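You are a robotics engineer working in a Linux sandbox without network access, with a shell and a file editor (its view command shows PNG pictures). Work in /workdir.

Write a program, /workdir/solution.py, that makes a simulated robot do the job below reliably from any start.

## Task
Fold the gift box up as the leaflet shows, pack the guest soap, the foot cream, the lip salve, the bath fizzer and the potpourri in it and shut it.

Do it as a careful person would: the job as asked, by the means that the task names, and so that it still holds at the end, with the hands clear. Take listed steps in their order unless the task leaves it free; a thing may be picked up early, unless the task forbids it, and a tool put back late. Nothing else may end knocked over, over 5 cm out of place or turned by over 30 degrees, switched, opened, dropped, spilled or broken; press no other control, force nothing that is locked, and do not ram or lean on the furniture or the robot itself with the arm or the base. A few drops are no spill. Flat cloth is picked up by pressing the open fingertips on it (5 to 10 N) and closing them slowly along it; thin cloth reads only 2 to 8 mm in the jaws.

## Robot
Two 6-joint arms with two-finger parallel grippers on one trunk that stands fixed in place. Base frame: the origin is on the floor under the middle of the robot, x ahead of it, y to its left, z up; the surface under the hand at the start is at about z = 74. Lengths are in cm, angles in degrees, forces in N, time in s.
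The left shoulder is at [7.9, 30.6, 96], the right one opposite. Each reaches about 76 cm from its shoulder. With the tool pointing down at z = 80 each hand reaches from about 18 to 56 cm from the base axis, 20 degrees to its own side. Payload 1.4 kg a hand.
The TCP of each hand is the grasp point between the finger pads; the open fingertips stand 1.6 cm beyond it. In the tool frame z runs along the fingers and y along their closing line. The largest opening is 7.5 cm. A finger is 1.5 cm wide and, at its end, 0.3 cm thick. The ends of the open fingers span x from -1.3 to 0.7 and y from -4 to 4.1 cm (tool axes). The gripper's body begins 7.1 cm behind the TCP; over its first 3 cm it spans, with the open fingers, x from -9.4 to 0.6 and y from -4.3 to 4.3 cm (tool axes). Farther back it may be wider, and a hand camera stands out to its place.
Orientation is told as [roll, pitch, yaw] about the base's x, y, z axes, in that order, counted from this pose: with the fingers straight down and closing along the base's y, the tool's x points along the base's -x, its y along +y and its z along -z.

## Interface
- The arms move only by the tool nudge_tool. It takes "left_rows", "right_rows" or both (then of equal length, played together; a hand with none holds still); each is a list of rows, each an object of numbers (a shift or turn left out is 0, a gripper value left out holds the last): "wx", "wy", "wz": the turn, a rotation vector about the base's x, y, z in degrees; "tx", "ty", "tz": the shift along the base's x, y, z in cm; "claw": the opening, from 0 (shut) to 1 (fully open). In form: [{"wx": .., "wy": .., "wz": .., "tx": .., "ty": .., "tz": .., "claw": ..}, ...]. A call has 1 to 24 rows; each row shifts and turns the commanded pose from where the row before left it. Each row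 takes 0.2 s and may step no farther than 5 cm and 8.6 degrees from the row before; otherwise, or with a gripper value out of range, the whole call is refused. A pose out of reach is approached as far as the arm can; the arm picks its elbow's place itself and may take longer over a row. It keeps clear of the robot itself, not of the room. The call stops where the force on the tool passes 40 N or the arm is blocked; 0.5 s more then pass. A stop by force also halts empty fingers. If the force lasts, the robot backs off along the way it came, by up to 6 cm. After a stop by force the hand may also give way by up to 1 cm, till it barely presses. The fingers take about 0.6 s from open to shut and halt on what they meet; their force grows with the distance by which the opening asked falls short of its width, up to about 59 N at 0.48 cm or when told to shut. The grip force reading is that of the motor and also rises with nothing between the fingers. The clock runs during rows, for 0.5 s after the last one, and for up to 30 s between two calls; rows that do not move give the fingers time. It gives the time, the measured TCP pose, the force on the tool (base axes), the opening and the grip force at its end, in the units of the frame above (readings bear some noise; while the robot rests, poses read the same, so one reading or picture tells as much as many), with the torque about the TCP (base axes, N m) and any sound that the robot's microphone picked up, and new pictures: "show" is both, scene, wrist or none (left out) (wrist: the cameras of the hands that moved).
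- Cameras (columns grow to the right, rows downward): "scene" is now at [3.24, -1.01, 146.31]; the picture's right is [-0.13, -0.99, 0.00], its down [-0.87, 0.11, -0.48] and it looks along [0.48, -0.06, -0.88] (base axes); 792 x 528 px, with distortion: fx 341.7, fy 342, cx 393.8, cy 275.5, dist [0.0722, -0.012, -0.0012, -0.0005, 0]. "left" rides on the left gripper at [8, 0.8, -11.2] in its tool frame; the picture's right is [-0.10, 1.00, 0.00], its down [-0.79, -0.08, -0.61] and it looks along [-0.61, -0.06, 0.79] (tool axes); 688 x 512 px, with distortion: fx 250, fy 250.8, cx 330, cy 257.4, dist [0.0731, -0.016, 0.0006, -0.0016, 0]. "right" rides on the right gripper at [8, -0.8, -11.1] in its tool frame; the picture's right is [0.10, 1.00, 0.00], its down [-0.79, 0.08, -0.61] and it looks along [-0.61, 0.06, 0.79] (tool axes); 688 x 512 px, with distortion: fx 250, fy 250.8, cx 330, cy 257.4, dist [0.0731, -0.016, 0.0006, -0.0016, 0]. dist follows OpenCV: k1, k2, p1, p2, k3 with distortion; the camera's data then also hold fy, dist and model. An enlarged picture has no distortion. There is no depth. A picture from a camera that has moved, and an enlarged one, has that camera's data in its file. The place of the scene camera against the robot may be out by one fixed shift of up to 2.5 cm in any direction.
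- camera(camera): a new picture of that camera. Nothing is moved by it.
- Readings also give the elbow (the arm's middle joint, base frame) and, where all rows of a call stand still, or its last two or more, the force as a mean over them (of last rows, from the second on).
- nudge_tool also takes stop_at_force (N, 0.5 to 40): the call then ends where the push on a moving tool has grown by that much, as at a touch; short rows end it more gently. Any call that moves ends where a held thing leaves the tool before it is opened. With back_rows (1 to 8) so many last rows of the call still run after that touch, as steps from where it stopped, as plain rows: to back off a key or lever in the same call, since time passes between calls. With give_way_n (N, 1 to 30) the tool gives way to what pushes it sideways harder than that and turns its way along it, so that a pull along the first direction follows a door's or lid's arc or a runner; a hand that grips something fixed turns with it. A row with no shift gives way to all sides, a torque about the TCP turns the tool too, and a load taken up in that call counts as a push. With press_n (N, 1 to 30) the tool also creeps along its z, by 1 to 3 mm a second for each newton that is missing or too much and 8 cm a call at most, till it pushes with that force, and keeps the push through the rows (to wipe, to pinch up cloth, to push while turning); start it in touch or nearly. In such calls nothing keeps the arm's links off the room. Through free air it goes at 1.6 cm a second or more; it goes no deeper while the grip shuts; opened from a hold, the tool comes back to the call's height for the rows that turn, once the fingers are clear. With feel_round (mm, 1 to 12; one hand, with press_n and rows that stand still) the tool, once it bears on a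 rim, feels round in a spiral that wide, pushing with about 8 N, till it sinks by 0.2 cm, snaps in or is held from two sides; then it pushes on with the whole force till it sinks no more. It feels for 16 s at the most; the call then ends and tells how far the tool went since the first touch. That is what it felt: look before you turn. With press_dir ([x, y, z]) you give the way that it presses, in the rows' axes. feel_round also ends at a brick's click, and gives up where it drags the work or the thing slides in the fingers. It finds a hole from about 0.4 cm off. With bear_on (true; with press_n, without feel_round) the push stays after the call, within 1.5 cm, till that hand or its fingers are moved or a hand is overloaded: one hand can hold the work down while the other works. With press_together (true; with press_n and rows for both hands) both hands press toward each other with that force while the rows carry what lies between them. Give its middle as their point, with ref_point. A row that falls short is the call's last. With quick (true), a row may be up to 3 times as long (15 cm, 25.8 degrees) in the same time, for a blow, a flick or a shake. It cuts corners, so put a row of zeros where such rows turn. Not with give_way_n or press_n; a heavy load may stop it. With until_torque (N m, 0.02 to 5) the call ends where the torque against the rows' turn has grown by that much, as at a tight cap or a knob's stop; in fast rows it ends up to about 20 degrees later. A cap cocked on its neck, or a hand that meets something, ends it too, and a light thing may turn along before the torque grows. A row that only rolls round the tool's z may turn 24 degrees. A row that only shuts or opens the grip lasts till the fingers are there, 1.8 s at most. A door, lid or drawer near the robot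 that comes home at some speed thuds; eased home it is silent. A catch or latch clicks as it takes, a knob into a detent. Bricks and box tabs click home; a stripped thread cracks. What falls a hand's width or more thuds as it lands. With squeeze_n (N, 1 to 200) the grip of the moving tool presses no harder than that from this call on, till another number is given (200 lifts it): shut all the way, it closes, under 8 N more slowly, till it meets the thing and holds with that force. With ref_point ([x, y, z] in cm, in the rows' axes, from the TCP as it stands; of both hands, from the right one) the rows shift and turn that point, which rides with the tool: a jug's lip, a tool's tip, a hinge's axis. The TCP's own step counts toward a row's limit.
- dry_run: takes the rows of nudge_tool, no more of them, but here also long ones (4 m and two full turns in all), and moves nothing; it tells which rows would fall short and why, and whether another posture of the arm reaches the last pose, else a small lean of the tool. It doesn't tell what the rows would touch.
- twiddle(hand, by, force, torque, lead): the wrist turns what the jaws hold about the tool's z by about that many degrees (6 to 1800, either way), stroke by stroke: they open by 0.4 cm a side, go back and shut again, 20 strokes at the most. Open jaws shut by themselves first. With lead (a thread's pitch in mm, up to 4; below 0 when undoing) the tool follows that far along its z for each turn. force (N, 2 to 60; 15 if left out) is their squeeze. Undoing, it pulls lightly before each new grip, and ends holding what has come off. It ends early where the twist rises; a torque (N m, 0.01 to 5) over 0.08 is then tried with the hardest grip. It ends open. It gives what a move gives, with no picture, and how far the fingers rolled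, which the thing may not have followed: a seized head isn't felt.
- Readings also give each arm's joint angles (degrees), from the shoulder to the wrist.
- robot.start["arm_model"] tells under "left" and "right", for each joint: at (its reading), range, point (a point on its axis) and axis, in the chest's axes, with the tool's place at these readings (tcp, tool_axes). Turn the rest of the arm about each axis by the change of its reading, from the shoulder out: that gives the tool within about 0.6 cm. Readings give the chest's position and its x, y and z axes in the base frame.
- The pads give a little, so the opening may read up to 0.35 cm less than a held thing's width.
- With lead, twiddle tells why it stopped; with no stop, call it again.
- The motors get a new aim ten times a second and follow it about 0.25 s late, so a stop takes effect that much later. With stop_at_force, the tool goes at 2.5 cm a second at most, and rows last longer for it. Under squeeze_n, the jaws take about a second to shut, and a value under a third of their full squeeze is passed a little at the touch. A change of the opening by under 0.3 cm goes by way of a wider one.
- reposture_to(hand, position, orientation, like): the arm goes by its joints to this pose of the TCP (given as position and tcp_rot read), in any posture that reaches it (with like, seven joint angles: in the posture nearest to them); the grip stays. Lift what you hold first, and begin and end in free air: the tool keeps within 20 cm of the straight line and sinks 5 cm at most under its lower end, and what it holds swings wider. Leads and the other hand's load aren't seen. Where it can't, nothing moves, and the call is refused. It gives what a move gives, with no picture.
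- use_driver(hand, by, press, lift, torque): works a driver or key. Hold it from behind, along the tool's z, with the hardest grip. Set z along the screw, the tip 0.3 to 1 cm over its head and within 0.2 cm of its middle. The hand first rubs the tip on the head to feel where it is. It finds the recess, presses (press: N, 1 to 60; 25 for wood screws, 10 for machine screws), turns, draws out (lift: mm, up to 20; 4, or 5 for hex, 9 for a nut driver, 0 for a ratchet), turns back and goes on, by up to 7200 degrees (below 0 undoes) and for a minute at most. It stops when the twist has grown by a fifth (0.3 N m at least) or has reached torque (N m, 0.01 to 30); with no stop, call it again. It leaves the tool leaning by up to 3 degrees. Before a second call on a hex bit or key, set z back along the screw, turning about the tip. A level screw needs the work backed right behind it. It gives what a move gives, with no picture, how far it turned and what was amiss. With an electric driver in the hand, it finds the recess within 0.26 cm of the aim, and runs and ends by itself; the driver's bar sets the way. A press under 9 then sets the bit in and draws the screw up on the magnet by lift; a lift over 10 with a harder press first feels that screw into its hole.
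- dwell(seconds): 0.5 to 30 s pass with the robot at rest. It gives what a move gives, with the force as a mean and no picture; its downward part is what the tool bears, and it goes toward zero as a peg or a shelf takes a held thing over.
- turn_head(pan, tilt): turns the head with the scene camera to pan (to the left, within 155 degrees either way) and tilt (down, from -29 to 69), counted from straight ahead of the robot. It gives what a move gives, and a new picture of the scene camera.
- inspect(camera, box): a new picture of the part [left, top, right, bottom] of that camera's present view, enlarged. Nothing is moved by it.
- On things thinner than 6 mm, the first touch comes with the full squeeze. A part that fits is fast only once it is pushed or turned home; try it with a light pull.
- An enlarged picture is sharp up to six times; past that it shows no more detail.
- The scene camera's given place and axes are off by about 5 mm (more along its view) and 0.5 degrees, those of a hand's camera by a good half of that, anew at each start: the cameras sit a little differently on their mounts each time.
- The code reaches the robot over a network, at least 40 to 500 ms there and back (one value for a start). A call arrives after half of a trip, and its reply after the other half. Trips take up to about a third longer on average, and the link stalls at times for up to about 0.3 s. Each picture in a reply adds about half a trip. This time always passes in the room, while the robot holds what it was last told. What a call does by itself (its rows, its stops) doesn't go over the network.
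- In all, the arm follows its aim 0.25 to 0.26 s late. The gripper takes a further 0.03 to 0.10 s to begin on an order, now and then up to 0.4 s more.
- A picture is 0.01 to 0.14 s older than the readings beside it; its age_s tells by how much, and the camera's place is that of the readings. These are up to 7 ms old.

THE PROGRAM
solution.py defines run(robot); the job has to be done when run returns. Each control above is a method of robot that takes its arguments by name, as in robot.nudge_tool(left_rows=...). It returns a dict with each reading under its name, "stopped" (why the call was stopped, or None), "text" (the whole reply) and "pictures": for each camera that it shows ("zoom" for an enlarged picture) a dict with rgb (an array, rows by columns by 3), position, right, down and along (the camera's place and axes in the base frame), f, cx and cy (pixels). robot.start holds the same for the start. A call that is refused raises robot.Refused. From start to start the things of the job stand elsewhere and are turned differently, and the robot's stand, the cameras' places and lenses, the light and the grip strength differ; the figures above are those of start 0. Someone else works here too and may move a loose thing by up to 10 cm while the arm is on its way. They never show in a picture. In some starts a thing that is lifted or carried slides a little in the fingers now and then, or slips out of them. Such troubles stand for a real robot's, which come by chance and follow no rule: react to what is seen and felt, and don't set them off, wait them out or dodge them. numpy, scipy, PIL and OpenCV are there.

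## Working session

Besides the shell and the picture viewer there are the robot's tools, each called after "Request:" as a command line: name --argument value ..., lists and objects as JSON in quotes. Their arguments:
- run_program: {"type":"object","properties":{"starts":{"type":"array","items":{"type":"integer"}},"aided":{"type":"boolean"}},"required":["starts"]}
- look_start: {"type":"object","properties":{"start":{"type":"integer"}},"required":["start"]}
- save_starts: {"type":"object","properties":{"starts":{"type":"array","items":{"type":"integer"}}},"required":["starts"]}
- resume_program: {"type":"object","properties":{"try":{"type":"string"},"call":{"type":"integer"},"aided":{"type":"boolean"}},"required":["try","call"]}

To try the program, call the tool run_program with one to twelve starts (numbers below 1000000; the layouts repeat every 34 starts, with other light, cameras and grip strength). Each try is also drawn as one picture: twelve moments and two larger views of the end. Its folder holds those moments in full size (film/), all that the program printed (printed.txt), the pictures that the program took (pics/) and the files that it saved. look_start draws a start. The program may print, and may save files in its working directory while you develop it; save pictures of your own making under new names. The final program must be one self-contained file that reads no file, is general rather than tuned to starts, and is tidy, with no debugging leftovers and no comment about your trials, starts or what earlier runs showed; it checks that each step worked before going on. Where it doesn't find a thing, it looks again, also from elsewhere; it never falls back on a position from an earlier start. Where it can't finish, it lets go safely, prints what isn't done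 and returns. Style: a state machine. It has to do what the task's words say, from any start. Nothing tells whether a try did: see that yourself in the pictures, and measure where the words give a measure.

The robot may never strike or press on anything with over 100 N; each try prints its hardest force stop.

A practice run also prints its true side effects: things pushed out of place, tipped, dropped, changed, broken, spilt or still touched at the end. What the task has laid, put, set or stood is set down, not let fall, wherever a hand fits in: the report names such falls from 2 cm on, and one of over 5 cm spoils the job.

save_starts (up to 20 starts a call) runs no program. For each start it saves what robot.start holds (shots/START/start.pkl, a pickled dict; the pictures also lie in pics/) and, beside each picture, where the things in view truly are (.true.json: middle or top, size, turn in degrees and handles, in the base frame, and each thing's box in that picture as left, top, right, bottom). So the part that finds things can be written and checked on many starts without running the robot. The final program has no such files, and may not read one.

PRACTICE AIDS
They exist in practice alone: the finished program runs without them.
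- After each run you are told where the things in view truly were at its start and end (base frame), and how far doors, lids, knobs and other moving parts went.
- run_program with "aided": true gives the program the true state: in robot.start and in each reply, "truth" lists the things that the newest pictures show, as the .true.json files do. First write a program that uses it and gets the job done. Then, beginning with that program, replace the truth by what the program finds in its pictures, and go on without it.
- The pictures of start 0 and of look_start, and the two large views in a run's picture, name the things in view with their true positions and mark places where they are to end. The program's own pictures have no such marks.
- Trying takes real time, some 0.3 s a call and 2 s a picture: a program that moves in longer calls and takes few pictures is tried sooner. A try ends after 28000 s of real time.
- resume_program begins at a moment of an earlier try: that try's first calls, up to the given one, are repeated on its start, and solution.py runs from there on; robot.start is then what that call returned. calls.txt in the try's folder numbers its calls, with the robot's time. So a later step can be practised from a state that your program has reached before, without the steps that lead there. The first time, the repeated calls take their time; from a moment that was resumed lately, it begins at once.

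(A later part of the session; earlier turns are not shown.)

```bash
cd /workdir; cat motion.py
```

```text
"""Folds the gift box, packs it and shuts it. Lengths are in cm, angles in degrees, forces in N."""
import contextlib
import itertools
import re

import cv2
import numpy as np
from scipy.ndimage import map_coordinates
from scipy.optimize import least_squares
from scipy.spatial.distance import cdist
from scipy.spatial.transform import Rotation

X, Y, UP = np.eye(3)
ZERO = np.zeros(3)
TOOL_DOWN = np.diag([-1., 1., -1.])
TIP = np.array([-0.3, 0., 1.6])
CAMERA = np.array([8.3, 0., -12.8])
OPEN = 7.5
TRUNK, CLEAR_AHEAD = 19.5, 45
JOINTS = [0, 1, 3, 4, 5, 6]
LEAST_ELBOW = 34
JOINT_STIFFNESS = np.array([80., 80., 80., 10., 10., 10.])
JOINT_LAG = np.array([.23, .58, .54, .42, .42, .4])
JOINT_SAG = np.array([0., 0., .2, -.12, 0., 0.])
ARM_ERRORS = np.array([.7, 1, 1, 2.5, 1.5, 2.5, 1.2, 1.2, 1.2, .5, .5, .3, .3, .3])


class Trouble(Exception):
    """A step did not go as planned."""


def unit(vector):
    return np.asarray(vector, float) / np.linalg.norm(vector)


def turn(vector):
    """Rotation matrix of a rotation vector."""
    return Rotation.from_rotvec(np.radians(vector)).as_matrix()


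def turn_of(matrix):
    return np.degrees(Rotation.from_matrix(matrix).as_rotvec())


def cosd(angle):
    return np.cos(np.radians(angle))


def sind(angle):
    return np.sin(np.radians(angle))


def bearing(vector):
    return np.degrees(np.arctan2(vector[1], vector[0]))


def between(first, second, angle):
    """The first of two axes turned toward the second."""
    return first * cosd(angle) + second * sind(angle)


def grid(xs, ys, z):
    return np.array([(x, y, z) for x in xs for y in ys], float)


def tool_axes(along, camera_side):
    """Tool orientation with the fingers along one vector and the hand camera toward the other."""
    z = unit(along)
    x = unit(camera_side - z * (z @ camera_side))
    return np.column_stack([x, np.cross(z, x), z])


# ---------------------------------------------------------------- moving

class Chain:
    """Kinematics of one arm, given by its joints' axes and its fingertips in one posture."""

    def __init__(self, q, points, axes, tip, R, limits):
        self.q, self.points, self.axes, self.tip, self.R, self.limits = q, points, axes, tip, R, limits
        self.cross = [np.cross(np.eye(3), axis) for axis in axes]
        self.root = points[0]

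    def corrected(self, errors):
        """The chain with offsets of its six joints, a shift and a tilt of its root and a shift of its fingertips."""
        offsets, shift, tilt, tip_shift = np.split(errors, [6, 9, 11])
        tilt = turn([*tilt, 0])
        points = self.root + shift + (np.vstack([self.points, self.tip + self.R @ tip_shift]) - self.root) @ tilt.T
        return Chain(self.q - offsets, points[:6], self.axes @ tilt.T, points[6], tilt @ self.R, self.limits)

    def forward(self, q):
        """Fingertip, tool axes, and each joint's axis and place."""
        R, shift, axes, points = np.eye(3), ZERO, [], []
        for axis, point, K, angle in zip(self.axes, self.points, self.cross, np.radians(q - self.q)):
            axes.append(R @ axis)
            points.append(R @ point + shift)
            R = R @ (np.eye(3) + np.sin(angle) * K + (1 - np.cos(angle)) * K @ K)
            shift = points[-1] - R @ point
        return R @ self.tip + shift, R @ self.R, np.array(axes), np.array(points)

    def inverse(self, tip, R, q):
        """Joint angles near q for a pose, and how far it is missed. The place counts for more than the turn."""
        low, high = self.limits + [[2], [-2]]
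        q = np.clip(q, low, high)
        for _ in range(50):
            at, turned, axes, points = self.forward(q)
            error = np.r_[tip - at, 3 * np.radians(turn_of(R @ turned.T))]
            J = np.vstack([np.cross(axes, at - points).T, 3 * axes.T])
            for _ in range(2):
                step = np.degrees(np.linalg.solve(J.T @ J + .3 * np.eye(6), J.T @ error))
                J[:, ((q <= low) & (step < 0)) | ((q >= high) & (step > 0))] = 0
            if abs(step).max() < .02:
                break
            q = np.clip(q + step * min(1, 12 / abs(step).max()), low, high)
        return q, np.linalg.norm(error[:3]) + 4 * np.linalg.norm(error[3:])

    def posture(self, tip, R):
        """Like inverse, but from neutral postures."""
        return min((self.inverse(tip, R, np.array([bearing(tip - self.root), 30, 85, 50, 90, roll]))
                    for roll in (-60, 60)), key=lambda found: found[1])


class Arm:
    """One arm: the pose wanted of its fingertips, the command that yields it, and its readings."""

    def __init__(self, start, name):
        model, chest = start['arm_model'][name], np.array(start['chest position'])
        self.name, self.side = name, 1 if name == 'left' else -1
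        limits = np.array(model['range'], float)[JOINTS].T
        limits[0, 2] = LEAST_ELBOW
        R = Rotation.from_matrix(np.array(model['tool_axes']).T).as_matrix()
        self.told = self.chain = Chain(np.array(model['at'])[JOINTS], np.array(model['point'])[JOINTS] + chest,
                                       np.array([unit(axis) for axis in np.array(model['axis'])[JOINTS]]),
                                       model['tcp'] + chest + R @ TIP, R, limits)
        self.camera_shift, self.holds = ZERO, False
        self.read(start)
        self.width = min(OPEN, self.opening)
        self.halt()
        self.restart()

    def read(self, reply):
        self.told_R = Rotation.from_euler('xyz', reply[self.name + '_tcp_rot'], degrees=True).as_matrix() @ TOOL_DOWN
        self.told_tip = reply[self.name + '_position'] + self.told_R @ TIP
        self.seen_q = np.array(reply[self.name + '_joint angles'])[JOINTS]
        self.seen_tip, self.seen_R = self.chain.forward(self.seen_q)[:2]
        self.opening = reply[self.name + '_grip_width']

    def halt(self):
        """Take the measured pose as the commanded one, as the robot does at a stop."""
        self.command, self.drift = (self.told_tip - self.told_R @ TIP, self.told_R), 0

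    def restart(self):
        """Take the measured pose as the wanted one."""
        self.q, self.tip, self.R = self.seen_q, self.seen_tip, self.seen_R
        self.force, self.heading = ZERO, np.zeros(6)

    def calibrate(self, views):
        """Fit the chain's errors to true poses (joint angles, fingertip, tool axes). Tells whether they agree."""
        def misses(errors):
            chain = self.told.corrected(errors)
            poses = [(chain.forward(q), tip, R) for q, tip, R in views]
            return np.ravel([np.r_[(pose[0] - tip) / .12, turn_of(pose[1] @ R.T) / .3] for pose, tip, R in poses])

        if len(views) < 4:
            return False
        errors = least_squares(lambda e: np.r_[misses(e), e / ARM_ERRORS], 0 * ARM_ERRORS, loss='soft_l1', f_scale=2, max_nfev=12).x
        self.chain = self.told.corrected(errors)
        self.tip, self.R = self.chain.forward(self.q)[:2]
        return np.median(abs(misses(errors))) < 2.5

    def outward(self, point):
        """The level direction from the shoulder to a point."""
        return unit((point - self.chain.root) * [1, 1, 0])

    def reaches(self, tip, R, spare=1.5):
        """Whether the hand gets there with some reach to spare, clear of the robot's trunk."""
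        if (tip + R @ CAMERA)[0] < TRUNK + 1 or (tip - 14 * R[:, 2])[0] < TRUNK + 4:
            return False
        tip = tip + spare * self.outward(tip)
        return np.linalg.norm((tip - 20 * R[:, 2] - self.chain.root)[:2]) < 56 and self.chain.posture(tip, R)[1] < .06

    def row(self, q, width, force):
        """The row that brings the soft joints to q while the fingertips exert this force."""
        self.heading = np.clip(self.heading + (q - self.q) / .3, -1, 1)
        self.q = q
        tip, _, axes, points = self.chain.forward(q)
        spring = np.degrees(np.cross(axes, tip - points) @ force / 100 / JOINT_STIFFNESS)
        aim = np.clip(q + spring + JOINT_LAG * self.heading - JOINT_SAG, *(self.told.limits + [[.7], [-.7]]))
        tip, R = self.told.forward(aim)[:2]
        shift, spin = tip - R @ TIP - self.command[0], turn_of(R @ self.command[1].T)
        share = 1 / max(1, np.linalg.norm(shift) / 4.9, np.linalg.norm(spin) / 8.5)
        self.command = self.command[0] + share * shift, turn(share * spin) @ self.command[1]
        values = [*share * shift, *share * spin, np.clip(width / OPEN, 0, 1)]
        return dict(zip(('tx', 'ty', 'tz', 'wx', 'wy', 'wz', 'claw'), map(float, values)))

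    def take_back(self, rows):
        """Take rows that were not played off the command."""
        for row in rows[::-1]:
            shift, spin = np.reshape(list(row.values())[:6], (2, 3))
            self.command = self.command[0] - shift, turn(-spin) @ self.command[1]


class Aim:
    """A way point of one hand. What is left out stays as it is."""

    def __init__(self, tip=None, R=None, width=None, force=None):
        self.values = tip, R, width, force

    def resolve(self, arm):
        now = arm.tip, arm.R, arm.width, arm.force
        return [old if new is None else np.array(new, float) for new, old in zip(self.values, now)]


STAY = Aim()


class Body:
    """Moves the two arms."""

    def __init__(self, robot):
        self.robot, self.reply, self.heard = robot, robot.start, ''
        self.arms = [Arm(robot.start, name) for name in ('left', 'right')]

    def move(self, paths, step=2., swing=7., **options):
        """Straight lines through the way points {arm: [Aim, ...]}, at most step cm and swing degrees a row."""
        plan = {arm: [] for arm in paths}
        for aims in itertools.zip_longest(*paths.values(), fillvalue=STAY):
            goals = {arm: aim.resolve(arm) for arm, aim in zip(paths, aims)}
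            count = max(max(np.linalg.norm(tip - arm.tip) / step, np.linalg.norm(turn_of(R @ arm.R.T)) / swing,
                            np.linalg.norm(force - arm.force) / 4, 1) for arm, (tip, R, _, force) in goals.items())
            count = int(np.ceil(count - 1e-6))
            for arm, (tip, R, width, force) in goals.items():
                spin, q = turn_of(R @ arm.R.T), plan[arm][-1][0] if plan[arm] else arm.q
                for t in np.arange(1, count + 1) / count:
                    q = arm.chain.inverse(arm.tip + (tip - arm.tip) * t, turn(spin * t) @ arm.R, q)[0]
                    plan[arm].append((q, arm.width + (width - arm.width) * t, arm.force + (force - arm.force) * t))
                arm.tip, arm.R, arm.width, arm.force = tip, R, width, force
        self.send(plan, options)

    def travel(self, aims, **options):
        """Through free air by the joints, to {arm: Aim}, without dipping or swinging out to the back of the table."""
        goals = {arm: aim.resolve(arm) for arm, aim in aims.items()}
        ends = {arm: arm.chain.posture(*goal[:2])[0] for arm, goal in goals.items()}
        count = 2
        for arm, end in ends.items():
            poses = [arm.chain.forward(q)[:2] for q in np.linspace(arm.q, end, 9)]
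            for (a, A), (b, B) in zip(poses, poses[1:]):
                count = max(count, 8 * np.linalg.norm(b - a) / 3.8, 8 * np.linalg.norm(turn_of(B @ A.T)) / 7.5)
        plan = {arm: [] for arm in aims}
        for arm, (tip, R, width, _) in goals.items():
            floor, wall = min(arm.tip[2], tip[2]), max(arm.tip[0], tip[0], CLEAR_AHEAD)
            for q in np.linspace(arm.q, ends[arm], int(np.ceil(count)) + 1)[1:]:
                at, turned = arm.chain.forward(q)[:2]
                if at[2] < floor or at[0] > wall:
                    q = arm.chain.inverse(np.array([min(at[0], wall), at[1], max(at[2], floor)]), turned, q)[0]
                plan[arm].append((q, width, ZERO))
            arm.tip, arm.R, arm.width, arm.force = tip, R, width, ZERO
        self.send(plan, options)
        for arm in aims:
            if arm.drift or np.linalg.norm(arm.seen_tip - arm.chain.forward(arm.q)[0]) > 1.5 or abs(arm.seen_q - arm.q).max() > 4:
                self.realign(arm)

    def realign(self, arm):
        """Rows add up, and so does what they fall short: give the commanded pose outright."""
        position, R = arm.command
        angles = Rotation.from_matrix(R @ TOOL_DOWN).as_euler('xyz', degrees=True)
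        with contextlib.suppress(self.robot.Refused):
            self.hear(self.robot.reposture_to(hand=arm.name, position=position.tolist(), orientation=angles.tolist(),
                                              like=np.insert(arm.q, 2, 0).tolist()))
            arm.drift = 0
            self.check_stop([arm])

    def send(self, plan, options):
        """Play {arm: [(joint angles, width, force), ...]}. Card that slides off a finger which only pushes it is no reason to stop."""
        while any(plan.values()):
            rows = {arm: [arm.row(*step) for step in steps[:24]] for arm, steps in plan.items()}
            self.hear(self.robot.nudge_tool(**{arm.name + '_rows': rows[arm] for arm in rows}, **options))
            stop = self.reply['stopped'] or ''
            if 'left the tool' in stop and not any(arm.holds and arm.name + ' hand' in stop for arm in self.arms):
                count, done = max(map(len, plan.values())), int(re.search(r'\d+|$', stop)[0] or 24)
                plan = {arm: plan.get(arm, count * [(arm.q, arm.width, arm.force)]) for arm in self.arms}
                plan = {arm: steps + steps[-1:] for arm, steps in plan.items()}
            else:
                self.check_stop(rows)
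                done = self.check_reach(rows)
            plan = {arm: steps[done:] for arm, steps in plan.items()}

    def check_stop(self, arms):
        stop = self.reply['stopped']
        if stop:
            for arm in self.arms:
                arm.holds &= not ('left the tool' in stop and arm.name + ' hand' in stop)
            self.give_up(arms, stop)

    def check_reach(self, rows):
        """How many of the rows were played: one that falls short is the last. A little may be missing."""
        done = 24
        for key, arm in itertools.product(self.reply, rows):
            if key.startswith(arm.name + ' hand out of reach'):
                done = min(done, int(re.search(r'\d+|$', self.reply[key])[0] or 24))
                short = re.search(r'short by ([\d.]+) cm and ([\d.]+)', self.reply[key])
                arm.drift += .1 + float(short[1]) + float(short[2]) / 4 if short else 9
        for arm in rows:
            arm.take_back(rows[arm][done:])
        if any('out of reach' in key for key in self.reply) and any(arm.drift > 1.5 for arm in rows):
            self.give_up(rows, 'an arm falls short')
        return done

    def give_up(self, arms, reason):
        for arm in arms:
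            arm.restart()
        raise Trouble(reason)

    def wait(self, seconds):
        self.hear(self.robot.dwell(seconds=seconds))

    def hear(self, reply):
        self.reply = reply
        self.heard += reply.get('heard') or ''
        for arm in self.arms:
            arm.read(reply)
            if reply['stopped']:
                arm.halt()
```

```bash
cd /workdir; cat sight.py
```

```text
from motion import *


# ---------------------------------------------------------------- the card

TABLE = 74.
CARD = .3
HALF_WIDTH, HALF_DEPTH, WALL, LID = 8.66, 9.17, 5.08, 17.32
SIDE_END, FRONT_END, FLAP_END = 13.8, 19.85, 35.75


class Panel:
    """One panel of the flat blank. Its outline starts and ends on its hinge; 'cut' lists the edges that are cut."""

    def __init__(self, parent, outline, cut, mirror=(1, 1)):
        self.parent = parent
        self.corners = np.c_[np.array(outline) * mirror, np.zeros(len(outline))]
        spans = np.roll(self.corners, -1, 0) - self.corners
        self.outward = np.array([unit(np.cross(span, UP)) for span in spans])
        self.outward *= np.sign(self.outward[0] @ (self.corners[0] - self.corners.mean(0)))
        self.bounds = (self.outward * self.corners).sum(1)
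        self.axis = np.cross(UP, self.outward[-1])
        marks = [(corner + span * t / np.linalg.norm(span), out, i in cut)
                 for i, (corner, span, out) in enumerate(zip(self.corners, spans, self.outward))
                 for t in np.arange(.4, np.linalg.norm(span) - .2, .6)]
        self.marks, self.mark_outward, self.mark_cut = map(np.array, zip(*marks))
        low, high = self.corners.min(0), self.corners.max(0)
        inside = grid(np.arange(low[0] + .8, high[0], 1.3), np.arange(low[1] + .8, high[1], 1.3), 0).reshape(-1, 3)
        self.surface = np.vstack([self.marks[::2], inside[(inside @ self.outward.T <= self.bounds).all(1)]])


def strip(half_width, start, end):
    return [(-half_width, start), (-half_width, end), (half_width, end), (half_width, start)]


PANELS = {'base': Panel(None, strip(8.66, -9.17, 9.17), ()),
          'front': Panel('base', strip(8.8, -9.17, -14.26), (0, 2)),
          'top': Panel('front', strip(8.45, -14.26, -14.94), (0, 2)),
          'inner': Panel('top', strip(8.4, -14.94, -19.85), (0, 1, 2)),
          'back': Panel('base', strip(8.8, 9.17, 14.25), (0, 2)),
          'lid': Panel('back', strip(8.2, 14.25, 31.57), ()),
          'flap': Panel('lid', [(-7.7, 31.57), (-6.6, 35.75), (6.6, 35.75), (7.7, 31.57)], (0, 1, 2))}
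for _place, _x in (('near', -1), ('far', 1)):
    PANELS[_place + ' side'] = Panel('base', [(8.66, -8.82), (13.8, -8.82), (13.8, 8.82), (8.66, 8.82)], (1,), (_x, 1))
    PANELS[_place + ' wing'] = Panel('lid', [(8.2, 15), (10.2, 15.9), (11.7, 17.5), (12.5, 19.6), (12.5, 29.1),
                                             (8.2, 30.7)], range(5), (_x, 1))
    for _end, _y in (('front', -1), ('back', 1)):
        PANELS[f'{_place} {_end} ear'] = Panel(_place + ' side', [(8.9, 8.82), (8.9, 14.65), (12.6, 14.65),
                                                                  (13.65, 12.8), (13.65, 8.82)], range(4), (_x, _y))


class Shape:
    """The card with its hinges at given angles, in the frame of its base."""

    def __init__(self, angles):
        self.poses = {'base': (np.eye(3), UP * CARD / 2)}
        for name, panel in list(PANELS.items())[1:]:
            R, shift = self.poses[panel.parent]
            bent = R @ turn(panel.axis * angles[name]) if angles.get(name) else R
            self.poses[name] = bent, shift + (R - bent) @ panel.corners[0]

    def first_hit(self, eye, points):
        """How far behind each point the line of sight first meets the card (below 0: before it)."""
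        rays, best = points - eye, np.full(len(points), np.inf)
        for name, panel in PANELS.items():
            R, shift = self.poses[name]
            start, along = (eye - shift) @ R, rays @ R
            t = (np.sign(start[2]) * CARD / 2 - start[2]) / (along[:, 2] + 1e-9)
            inside = ((start + t[:, None] * along) @ panel.outward.T <= panel.bounds + .1).all(1) & (t > 0)
            best[inside] = np.minimum(best, t)[inside]
        return (best - 1) * np.linalg.norm(rays, axis=1)

    def edges(self, names=PANELS):
        return np.concatenate([PANELS[name].marks @ self.poses[name][0].T + self.poses[name][1] for name in names])

    def surface(self):
        return np.concatenate([PANELS[name].surface @ R.T + shift for name, (R, shift) in self.poses.items()])

    def outline(self, eye, names=PANELS):
        """Points of these panels where the pink ends as seen from the eye, and the way across the edge at each."""
        outward = np.concatenate([PANELS[name].mark_outward @ self.poses[name][0].T for name in names])
        face = np.concatenate([np.tile(self.poses[name][0][:, 2], (len(PANELS[name].marks), 1)) for name in names])
        cut = np.concatenate([PANELS[name].mark_cut for name in names])
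        points = self.edges(names)
        view = (eye - points) / np.linalg.norm(eye - points, axis=1)[:, None]
        face *= np.sign((face * view).sum(1))[:, None]
        points += face * CARD / 2
        across = np.cross(np.cross(face, outward), view)
        across /= np.linalg.norm(across, axis=1)[:, None]
        free = np.isinf([self.first_hit(eye, points + gap * across) for gap in (.25, .5)]).all(0)
        seen = (self.first_hit(eye, points) > -.4) & (free | cut & ((outward * view).sum(1) > .5))
        return points[seen], across[seen]


class Frame:
    """Where the box stands: x across it, away from the robot, y toward its lid."""

    def __init__(self, x, y, yaw, hand):
        self.place, self.hand = np.array([x, y, yaw], float), hand
        self.centre = np.array([x, y, TABLE])
        self.axes = turn(UP * yaw) @ np.diag([1., hand, 1.])

    def moved(self, change):
        return Frame(*(self.place + change), self.hand)

    def at(self, points):
        return self.centre + np.asarray(points, float) @ self.axes.T

    def local(self, points):
        return (points - self.centre) @ self.axes

    def aim(self, tip=None, along=None, camera=None, width=None, force=None):
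        return Aim(None if tip is None else self.at(tip),
                   None if along is None else tool_axes(self.axes @ along, self.axes @ camera),
                   width, None if force is None else self.axes @ force)


# ---------------------------------------------------------------- seeing

PANS = 0, 25, -25


class Picture:
    """One picture with its colour maps and its camera, which is turned by R and shifted."""

    def __init__(self, data, R, shift):
        self.eye = R @ data['position'] + shift
        self.axes = np.array([data['right'], data['down'], data['along']]) @ R.T
        self.K = np.array([[data['f'], 0, data['cx']], [0, data.get('fy', data['f']), data['cy']], [0, 0, 1.]])
        self.dist = np.array(data.get('dist', np.zeros(5)), float)
        red, green, blue = cv2.GaussianBlur(data['rgb'].astype(np.float32), (0, 0), 1).transpose(2, 0, 1)
        self.light = (red + green + blue) / 3
        self.red, self.blue = (red - green) / (red + green + 20), (blue - green) / (blue + green + 20)
        glare = 1 + 2.5 * np.clip((red - 246) / 6, 0, 1) * np.clip((self.blue + .035) / .015, 0, 1)
        pink = self.red * glare + np.minimum(0, self.blue + .05) - np.maximum(0, self.blue - .08)
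        around = np.maximum(cv2.GaussianBlur(self.red, (0, 0), 4), .03)
        self.pink = np.clip(np.minimum(pink / .14, (self.red / around - .72) / .2), 0, 1)

    def pixel(self, points):
        x, y, z = np.moveaxis((points - self.eye) @ self.axes.T, -1, 0)
        x, y = x / np.maximum(z, .1), y / np.maximum(z, .1)
        r = np.minimum(x * x + y * y, 3.5)
        k1, k2, p1, p2, k3 = self.dist
        s = 1 + r * (k1 + r * (k2 + r * k3)) + 2 * p1 * y + 2 * p2 * x
        return np.stack([x * s + p2 * r, y * s + p1 * r], -1) * np.diag(self.K)[:2] + self.K[:2, 2]

    def blobs(self, mask, z):
        """The outlines of the patches in a mask, laid on the level z, the largest first."""
        mask = cv2.morphologyEx(mask.astype(np.uint8), cv2.MORPH_OPEN, np.ones((3, 3)))
        outlines = []
        for contour in cv2.findContours(mask, cv2.RETR_EXTERNAL, cv2.CHAIN_APPROX_NONE)[0]:
            flat = cv2.undistortPoints(contour.astype(float), self.K, self.dist)[:, 0]
            rays = np.c_[flat, np.ones(len(flat))] @ self.axes
            if rays[:, 2].max() < -.1:
                outlines.append((self.eye + rays * (z - self.eye[2]) / rays[:, 2:])[:, :2].astype(np.float32))
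        return sorted(outlines, key=cv2.contourArea, reverse=True)

    def sample(self, image, points):
        return map_coordinates(image, np.moveaxis(self.pixel(points), -1, 0)[::-1], order=1, cval=np.nan)

    def contrast(self, points, across, gap=.15):
        """How much pinker it is inside the edge than outside."""
        return np.nan_to_num(self.sample(self.pink, points - gap * across) - self.sample(self.pink, points + gap * across))

    def snap(self, points, across, reach):
        """For each point the nearest end of the pink in the picture: its pixel, direction and whether there is one."""
        steps = np.linspace(-reach, reach, 2 * int(reach / .05) + 1)
        drop = self.contrast(points[:, None] + steps[:, None] * across[:, None], across[:, None], .12)
        best = np.argmax(np.minimum(drop, .4) + .3 * drop - .12 * abs(steps) / reach, 1)
        near = np.maximum(drop, 0) ** 2 * (abs(steps - steps[best, None]) < .2)
        edge = points + across * (near @ steps / (near.sum(1) + 1e-9))[:, None]
        normal = (self.pixel(edge + .1 * across) - self.pixel(edge)) / .1
        found = drop[np.arange(len(best)), best] > .22
        return self.pixel(edge), normal / (normal ** 2).sum(1)[:, None], found

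    def fit(self, place, values, points, across, reaches):
        """Adjust the values so that place(values, points) lies on the edges. Gives them and the share that fits."""
        for reach in reaches:
            at = place(values, points)
            pixel, normal, found = self.snap(at, place(values, points + across) - at, reach)
            result = least_squares(lambda v: ((self.pixel(place(v, points)) - pixel) * normal).sum(1) * found,
                                   values, loss='cauchy', f_scale=reach / 6, max_nfev=15)
            values = result.x
        return values, np.mean(found & (abs(result.fun) < .2))

    def match(self, points, across, gap):
        """How well an outline (the last axis but one) lies on the edges, to within about the gap."""
        return (np.minimum(self.contrast(points, across, gap), .7) - .12).sum(-1)

    def search(self, frame, shape, shifts, turns, gap, names=PANELS):
        """The best of the shifted and turned places of the card, and its score."""
        points, across = (part[::3] for part in shape.outline(frame.local(self.eye), names))
        shifts = grid(shifts, shifts, 0)
        found = []
        for yaw in turns:
            turned = frame.moved([0, 0, yaw])
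            scores = self.match(turned.at(points) + shifts[:, None], across @ turned.axes.T, gap)
            found.append((turned.moved(shifts[scores.argmax()]), scores.max()))
        return max(found, key=lambda pair: pair[1])

    def locate(self, frame, shape, reaches, names=PANELS):
        """The place of the card near the given one, and the share of its outline that fits."""
        change, share = self.fit(lambda v, points: frame.moved(v).at(points), np.zeros(3),
                                 *shape.outline(frame.local(self.eye), names), reaches)
        return frame.moved(change), share

    def misfit(self, points, across, pivot, reaches):
        """The shift and the turn about the pivot by which the camera is off, going by edges whose place is known."""
        return self.fit(lambda v, at: (at - pivot - v[:3]) @ turn(v[3:]) + pivot, np.zeros(6), points, across, reaches)

    def best_angles(self, frame, choices, slack):
        """Of several sets of hinge angles, the one with which the card looks most like the picture."""
        def score(angles):
            points, across = Shape(angles).outline(frame.local(self.eye))
            points, across = frame.at(points), across @ frame.axes.T
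            contrast = self.contrast(points + np.linspace(-slack, slack, 5)[:, None, None] * across, across)
            pixels = self.pixel(points) * np.linalg.norm(frame.centre - self.eye) / self.K[0, 0]
            crowding = np.maximum(0, 1 - cdist(pixels, pixels) / 1.2).sum(1)
            return ((np.maximum(contrast.max(0), 0) - .35) / crowding).sum()
        return max(choices, key=score)

    def table_edge(self):
        """How far ahead of the robot the table begins."""
        xs, ys = np.arange(16, 42, .25), np.arange(-44, 45, 1.)
        points = grid(xs, ys, TABLE).reshape(len(xs), -1, 3)
        pale = np.median(np.nan_to_num(self.sample(self.light * (1 + self.blue - self.red), points)), 1)
        return xs[5 + np.argmax(pale[8:] / (pale[:-8] + 5))]

    def leaflet(self):
        """Points on the leaflet's board, going by the three drawings of its lowest row; none if they are not seen."""
        drawings = [np.r_[outline.mean(0), TABLE] for outline in self.blobs(self.pink > .7, TABLE + 3.8)
                    if 12 < cv2.contourArea(outline) < 150]
        rows = [(left, right) for left, middle, right in itertools.permutations(drawings, 3)
                if 15 < left[1] - right[1] < 38 and abs(left[0] - right[0]) < 16
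                and np.linalg.norm(.543 * left + .457 * right - middle) < 1.2]
        if not rows:
            return np.zeros((0, 3))
        left, right = min(rows, key=lambda row: row[0][0] + row[1][0])
        across = (right - left) / .658
        back = np.cross(UP, across)
        slope = between(UP * np.linalg.norm(across), back, 30)
        return left - .064 * back + grid(np.linspace(-.138, .862, 25), np.linspace(0, .72, 18), 0) @ [across, slope, ZERO]


class Item:
    """One of the things to pack: its size, its colour and its spot in the box."""

    def __init__(self, name, size, red, blue, spot, lengthwise=None, top_only=False):
        self.name, self.size, self.red, self.blue = name, np.array(size), red, blue
        self.spot, self.lengthwise, self.top_only = np.array([*spot, CARD]), lengthwise, top_only
        self.round = size[0] == size[1]
        self.centre, self.yaw, self.doubted, self.leeway = None, 0, False, 0

    def find(self, picture, floor=TABLE, near=None, within=14, slack=.8):
        """Take its place and turn from the picture. Tells whether it is seen there."""
        length, width, height = self.size
        mask = ((picture.red > self.red[0]) & (picture.red < self.red[1]) & (picture.blue > self.blue[0])
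                & (picture.blue < self.blue[1]) & (picture.light > 25))
        level = floor + height * (1 if self.top_only else .5)
        angles, yaws = np.arange(0, 180, 7.5), np.arange(0, 180, 1.5)
        ways, off = np.array([cosd(angles), sind(angles)]), angles - yaws[:, None]
        widths = np.full(off.shape, width) if self.round else length * abs(cosd(off)) + width * abs(sind(off))
        found = []
        for outline in picture.blobs(mask, level)[:25]:
            low, high = (outline @ ways).min(0), (outline @ ways).max(0)
            centre = np.r_[np.linalg.lstsq(ways.T, (low + high) / 2, rcond=None)[0], floor]
            flank = abs((centre - picture.eye)[:2] @ ways) * height / (picture.eye[2] - level)
            errors = high - low + .5 - widths - (0 if self.top_only else flank)
            best = errors.std(1).argmin()
            error = errors[best].std() + abs(errors[best].mean()) / 2
            if error < slack and 18 < centre[0] < 85 and (near is None or np.linalg.norm(centre - near) < within):
                found.append((error, yaws[best], centre))
        if found:
            _, self.yaw, self.centre = min(found, key=lambda entry: entry[0])
        return bool(found)

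    def rim(self):
        """Points round its foot."""
        ring = np.array([between(X, Y, angle) for angle in range(0, 360, 15)])
        if not self.round:
            ring /= abs(ring).max(1)[:, None]
        return self.centre + ring * self.size / 2 @ turn(UP * self.yaw).T


class Eyes:
    """Takes pictures, with the cameras put where they have been found to be."""

    def __init__(self, body):
        self.body, self.robot = body, body.robot
        self.correction = np.eye(3), ZERO
        self.ahead = None

    def wide(self, pan=0):
        picture = Picture(self.robot.turn_head(pan=pan, tilt=60)['pictures']['scene'], *self.correction)
        if pan:
            self.robot.turn_head(pan=0, tilt=60)
        else:
            self.ahead = picture
        return picture

    def close(self, points, margin=28):
        """An enlarged picture of the part of the scene that holds these points."""
        pixels, size = self.ahead.pixel(points), self.ahead.light.shape[::-1]
        box = [int(v) for corner in (pixels.min(0) - margin, pixels.max(0) + margin) for v in np.clip(corner, 0, size)]
        return Picture(self.robot.inspect(camera='scene', box=box)['pictures']['zoom'], *self.correction)

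    def hand(self, arm):
        self.body.move({arm: [STAY]}, show='wrist')
        R = arm.seen_R @ arm.told_R.T
        shift = arm.seen_tip + arm.seen_R @ arm.camera_shift - R @ arm.told_tip
        return Picture(self.body.reply['pictures'][arm.name], R, shift)

    def hand_pose(self, arm, frame):
        """Joint angles, and the fingertip and tool axes as the hand camera's view of the flat blank shows them."""
        picture = self.hand(arm)
        points, across = Shape({}).outline(frame.local(picture.eye))
        points, across = frame.at(points), across @ frame.axes.T
        lit = picture.sample(picture.light, points) > .45 * np.percentile(picture.light, 60)
        if lit.sum() < 60:
            return None
        off, share = picture.misfit(points[lit], across[lit], arm.seen_tip, (4, 3, 2, 1, .5, .3))
        return (arm.seen_q, arm.seen_tip + off[:3], turn(off[3:]) @ arm.seen_R) if share > .5 else None

    def level(self, frame):
        """Correct the scene camera so that the flat blank lies on the table. Gives the share of it that fits."""
        flat = Shape({})
        picture = self.close(frame.at(flat.edges()))
        points, across = flat.outline(frame.local(picture.eye))
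        off, share = picture.misfit(frame.at(points), across @ frame.axes.T, frame.centre, (2, 1, .5, .3))
        tilt = turn(off[3:] * [1, 1, 0])
        eye = picture.eye + UP * (off[:3] + turn(off[3:]) @ (picture.eye - frame.centre) + frame.centre - picture.eye)
        self.correction = tilt @ self.correction[0], tilt @ (self.correction[1] - picture.eye) + eye
        return share

    def find_fingertips(self, arm):
        """Correct a hand camera's place by where it sees its own open fingertips."""
        picture = self.hand(arm)
        xs, corners = np.arange(2.2, -1.5, -.03), []
        for ys in (np.arange(-5.2, -2.8, .03), np.arange(2.8, 5.2, .03)):
            points = grid(xs, ys, 0).reshape(len(xs), -1, 3)
            light = picture.sample(picture.light, arm.seen_tip + points @ arm.seen_R.T)
            dark = (light < np.percentile(light, [4, 65]).mean()).astype(np.uint8)
            labels = cv2.connectedComponents(dark)[1]
            finger = points[labels == np.bincount(labels[-1], dark[-1]).argmax()]
            end = np.sort(finger[:, 0])[-min(8, len(finger))]
            corners.append([end, finger[finger[:, 0] > end - .45, 1].mean(), 0])
        eye = (picture.eye - arm.seen_tip) @ arm.seen_R
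        shift = .95 * X - eye - (np.mean(corners, 0) - eye) * 8 / (corners[1][1] - corners[0][1])
        if abs(corners[0][0] - corners[1][0]) < .25 and np.linalg.norm(shift) < 1.3:
            arm.camera_shift = arm.camera_shift + shift
```

```bash
cd /workdir; ls runs/066_start29 runs/066_start29/film; ls runs/066_start29/pics | wc -l; ls runs/066_start29/pics | grep png | tr '\n' ' '; cat runs/066_start29/printed.txt; cat mont.py
```

```text
runs/066_start29:
calls.txt
film
film.png
pics
printed.txt
solution.py

runs/066_start29/film:
00_0s.png
01_28s.png
02_62s.png
03_89s.png
04_127s.png
05_179s.png
06_255s.png
07_376s.png
08_522s.png
09_615s.png
10_731s.png
11_842s.png
164
000_left.png 000_right.png 000_scene.png 002_scene.png 003_zoom.png 004_scene.png 005_zoom.png 007_left.png 008_left.png 011_left.png 013_left.png 016_left.png 019_left.png 021_left.png 024_left.png 027_left.png 030_zoom.png 031_zoom.png 033_right.png 035_right.png 037_right.png 040_right.png 042_right.png 045_right.png 047_right.png 050_right.png 053_right.png 056_zoom.png 057_zoom.png 061_left.png 075_zoom.png 079_left.png 081_zoom.png 083_zoom.png 091_zoom.png 093_zoom.png 095_zoom.png 097_zoom.png 101_zoom.png 102_zoom.png 127_zoom.png 133_zoom.png 134_zoom.png 154_zoom.png 166_zoom.png 178_zoom.png 180_zoom.png 185_zoom.png 196_zoom.png 209_zoom.png 213_zoom.png 225_zoom.png 237_zoom.png 239_zoom.png 257_zoom.png 272_zoom.png 274_zoom.png 281_zoom.png 284_left.png 298_zoom.png 300_zoom.png 303_left.png 316_zoom.png 319_left.png 321_zoom.png 323_zoom.png 326_left.png 339_zoom.png 342_left.png 344_zoom.png 346_zoom.png 349_left.png 362_zoom.png 365_left.png 367_zoom.png 369_zoom.png 372_left.png 385_zoom.png 388_left.png 390_zoom.png 392_zoom.png 395_left.png clear: the bath fizzer is not in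 the jaws
hand_over: the bath fizzer is not in the jaws
hand_over: the bath fizzer is not in the jaws
hand_over: the bath fizzer is not in the jaws
hand_over: the bath fizzer is not in the jaws
hand_over: the bath fizzer is not in the jaws
Gave up in the step "hand_over". Not done: folding the box, packing the lip salve, packing the potpourri, packing the bath fizzer, packing the guest soap, packing the foot cream, shutting the lid.
import sys,glob,numpy as np,cv2
from PIL import Image
# mont.py run pattern cols width
run=sorted(glob.glob(f'runs/{sys.argv[1]}*'))[-1]
fs=sorted(f for p in sys.argv[2].split(',') for f in glob.glob(f'{run}/{p}'))
cols=int(sys.argv[3]) if len(sys.argv)>3 else 3;w=int(sys.argv[4]) if len(sys.argv)>4 else 520
if len(sys.argv)>5: a,b=sys.argv[5].split(':');fs=fs[int(a) if a else None:int(b) if b else None]
h=w*2//3;ims=[]
for f in fs:
    im=Image.open(f).convert('RGB');k=min(w/im.width,h/im.height);im=np.array(im.resize((int(im.width*k),int(im.height*k)),Image.LANCZOS))
    o=np.zeros((h,w,3),'u1');o[:im.shape[0],:im.shape[1]]=im
    cv2.putText(o,f.split('/')[-1][:-4],(3,14),0,.5,(0,0,255),2);ims.append(o)
while len(ims)%cols: ims.append(0*ims[0])
Image.fromarray(np.vstack([np.hstack(ims[i:i+cols]) for i in range(0,len(ims),cols)])).save('pics/m.png');print(run,len(fs))
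```

```bash
cd /workdir; python3 mont.py 066_start29 'pics/004_scene.png,pics/079_left.png,pics/081_zoom.png,pics/083_zoom.png,pics/09[1357]_zoom.png,pics/284_left.png,pics/281_zoom.png,pics/303_left.png,pics/395_left.png,pics/392_zoom.png' 3 520; sed -n 70,100p runs/066_start29/calls.txt | cut -c1-150
```

```text
runs/066_start29 13
70 126.7 s nudge_tool
71 126.9 s inspect
72 129.2 s nudge_tool
73 129.5 s inspect
74 131.2 s nudge_tool
75 131.5 s inspect
76 133.2 s nudge_tool
77 133.5 s inspect
78 136.0 s nudge_tool
79 140.0 s nudge_tool
80 140.2 s inspect
81 140.6 s inspect
82 145.5 s nudge_tool
83 147.0 s nudge_tool
84 149.2 s nudge_tool
85 153.3 s nudge_tool
86 154.7 s nudge_tool
87 157.6 s nudge_tool
88 160.9 s nudge_tool
89 163.9 s nudge_tool
90 165.0 s nudge_tool
91 166.5 s nudge_tool
92 168.6 s nudge_tool
93 170.7 s nudge_tool
94 172.7 s nudge_tool
95 175.2 s nudge_tool
96 178.9 s dwell
97 181.7 s nudge_tool
98 184.2 s nudge_tool
99 188.8 s nudge_tool
100 189.0 s inspect
```

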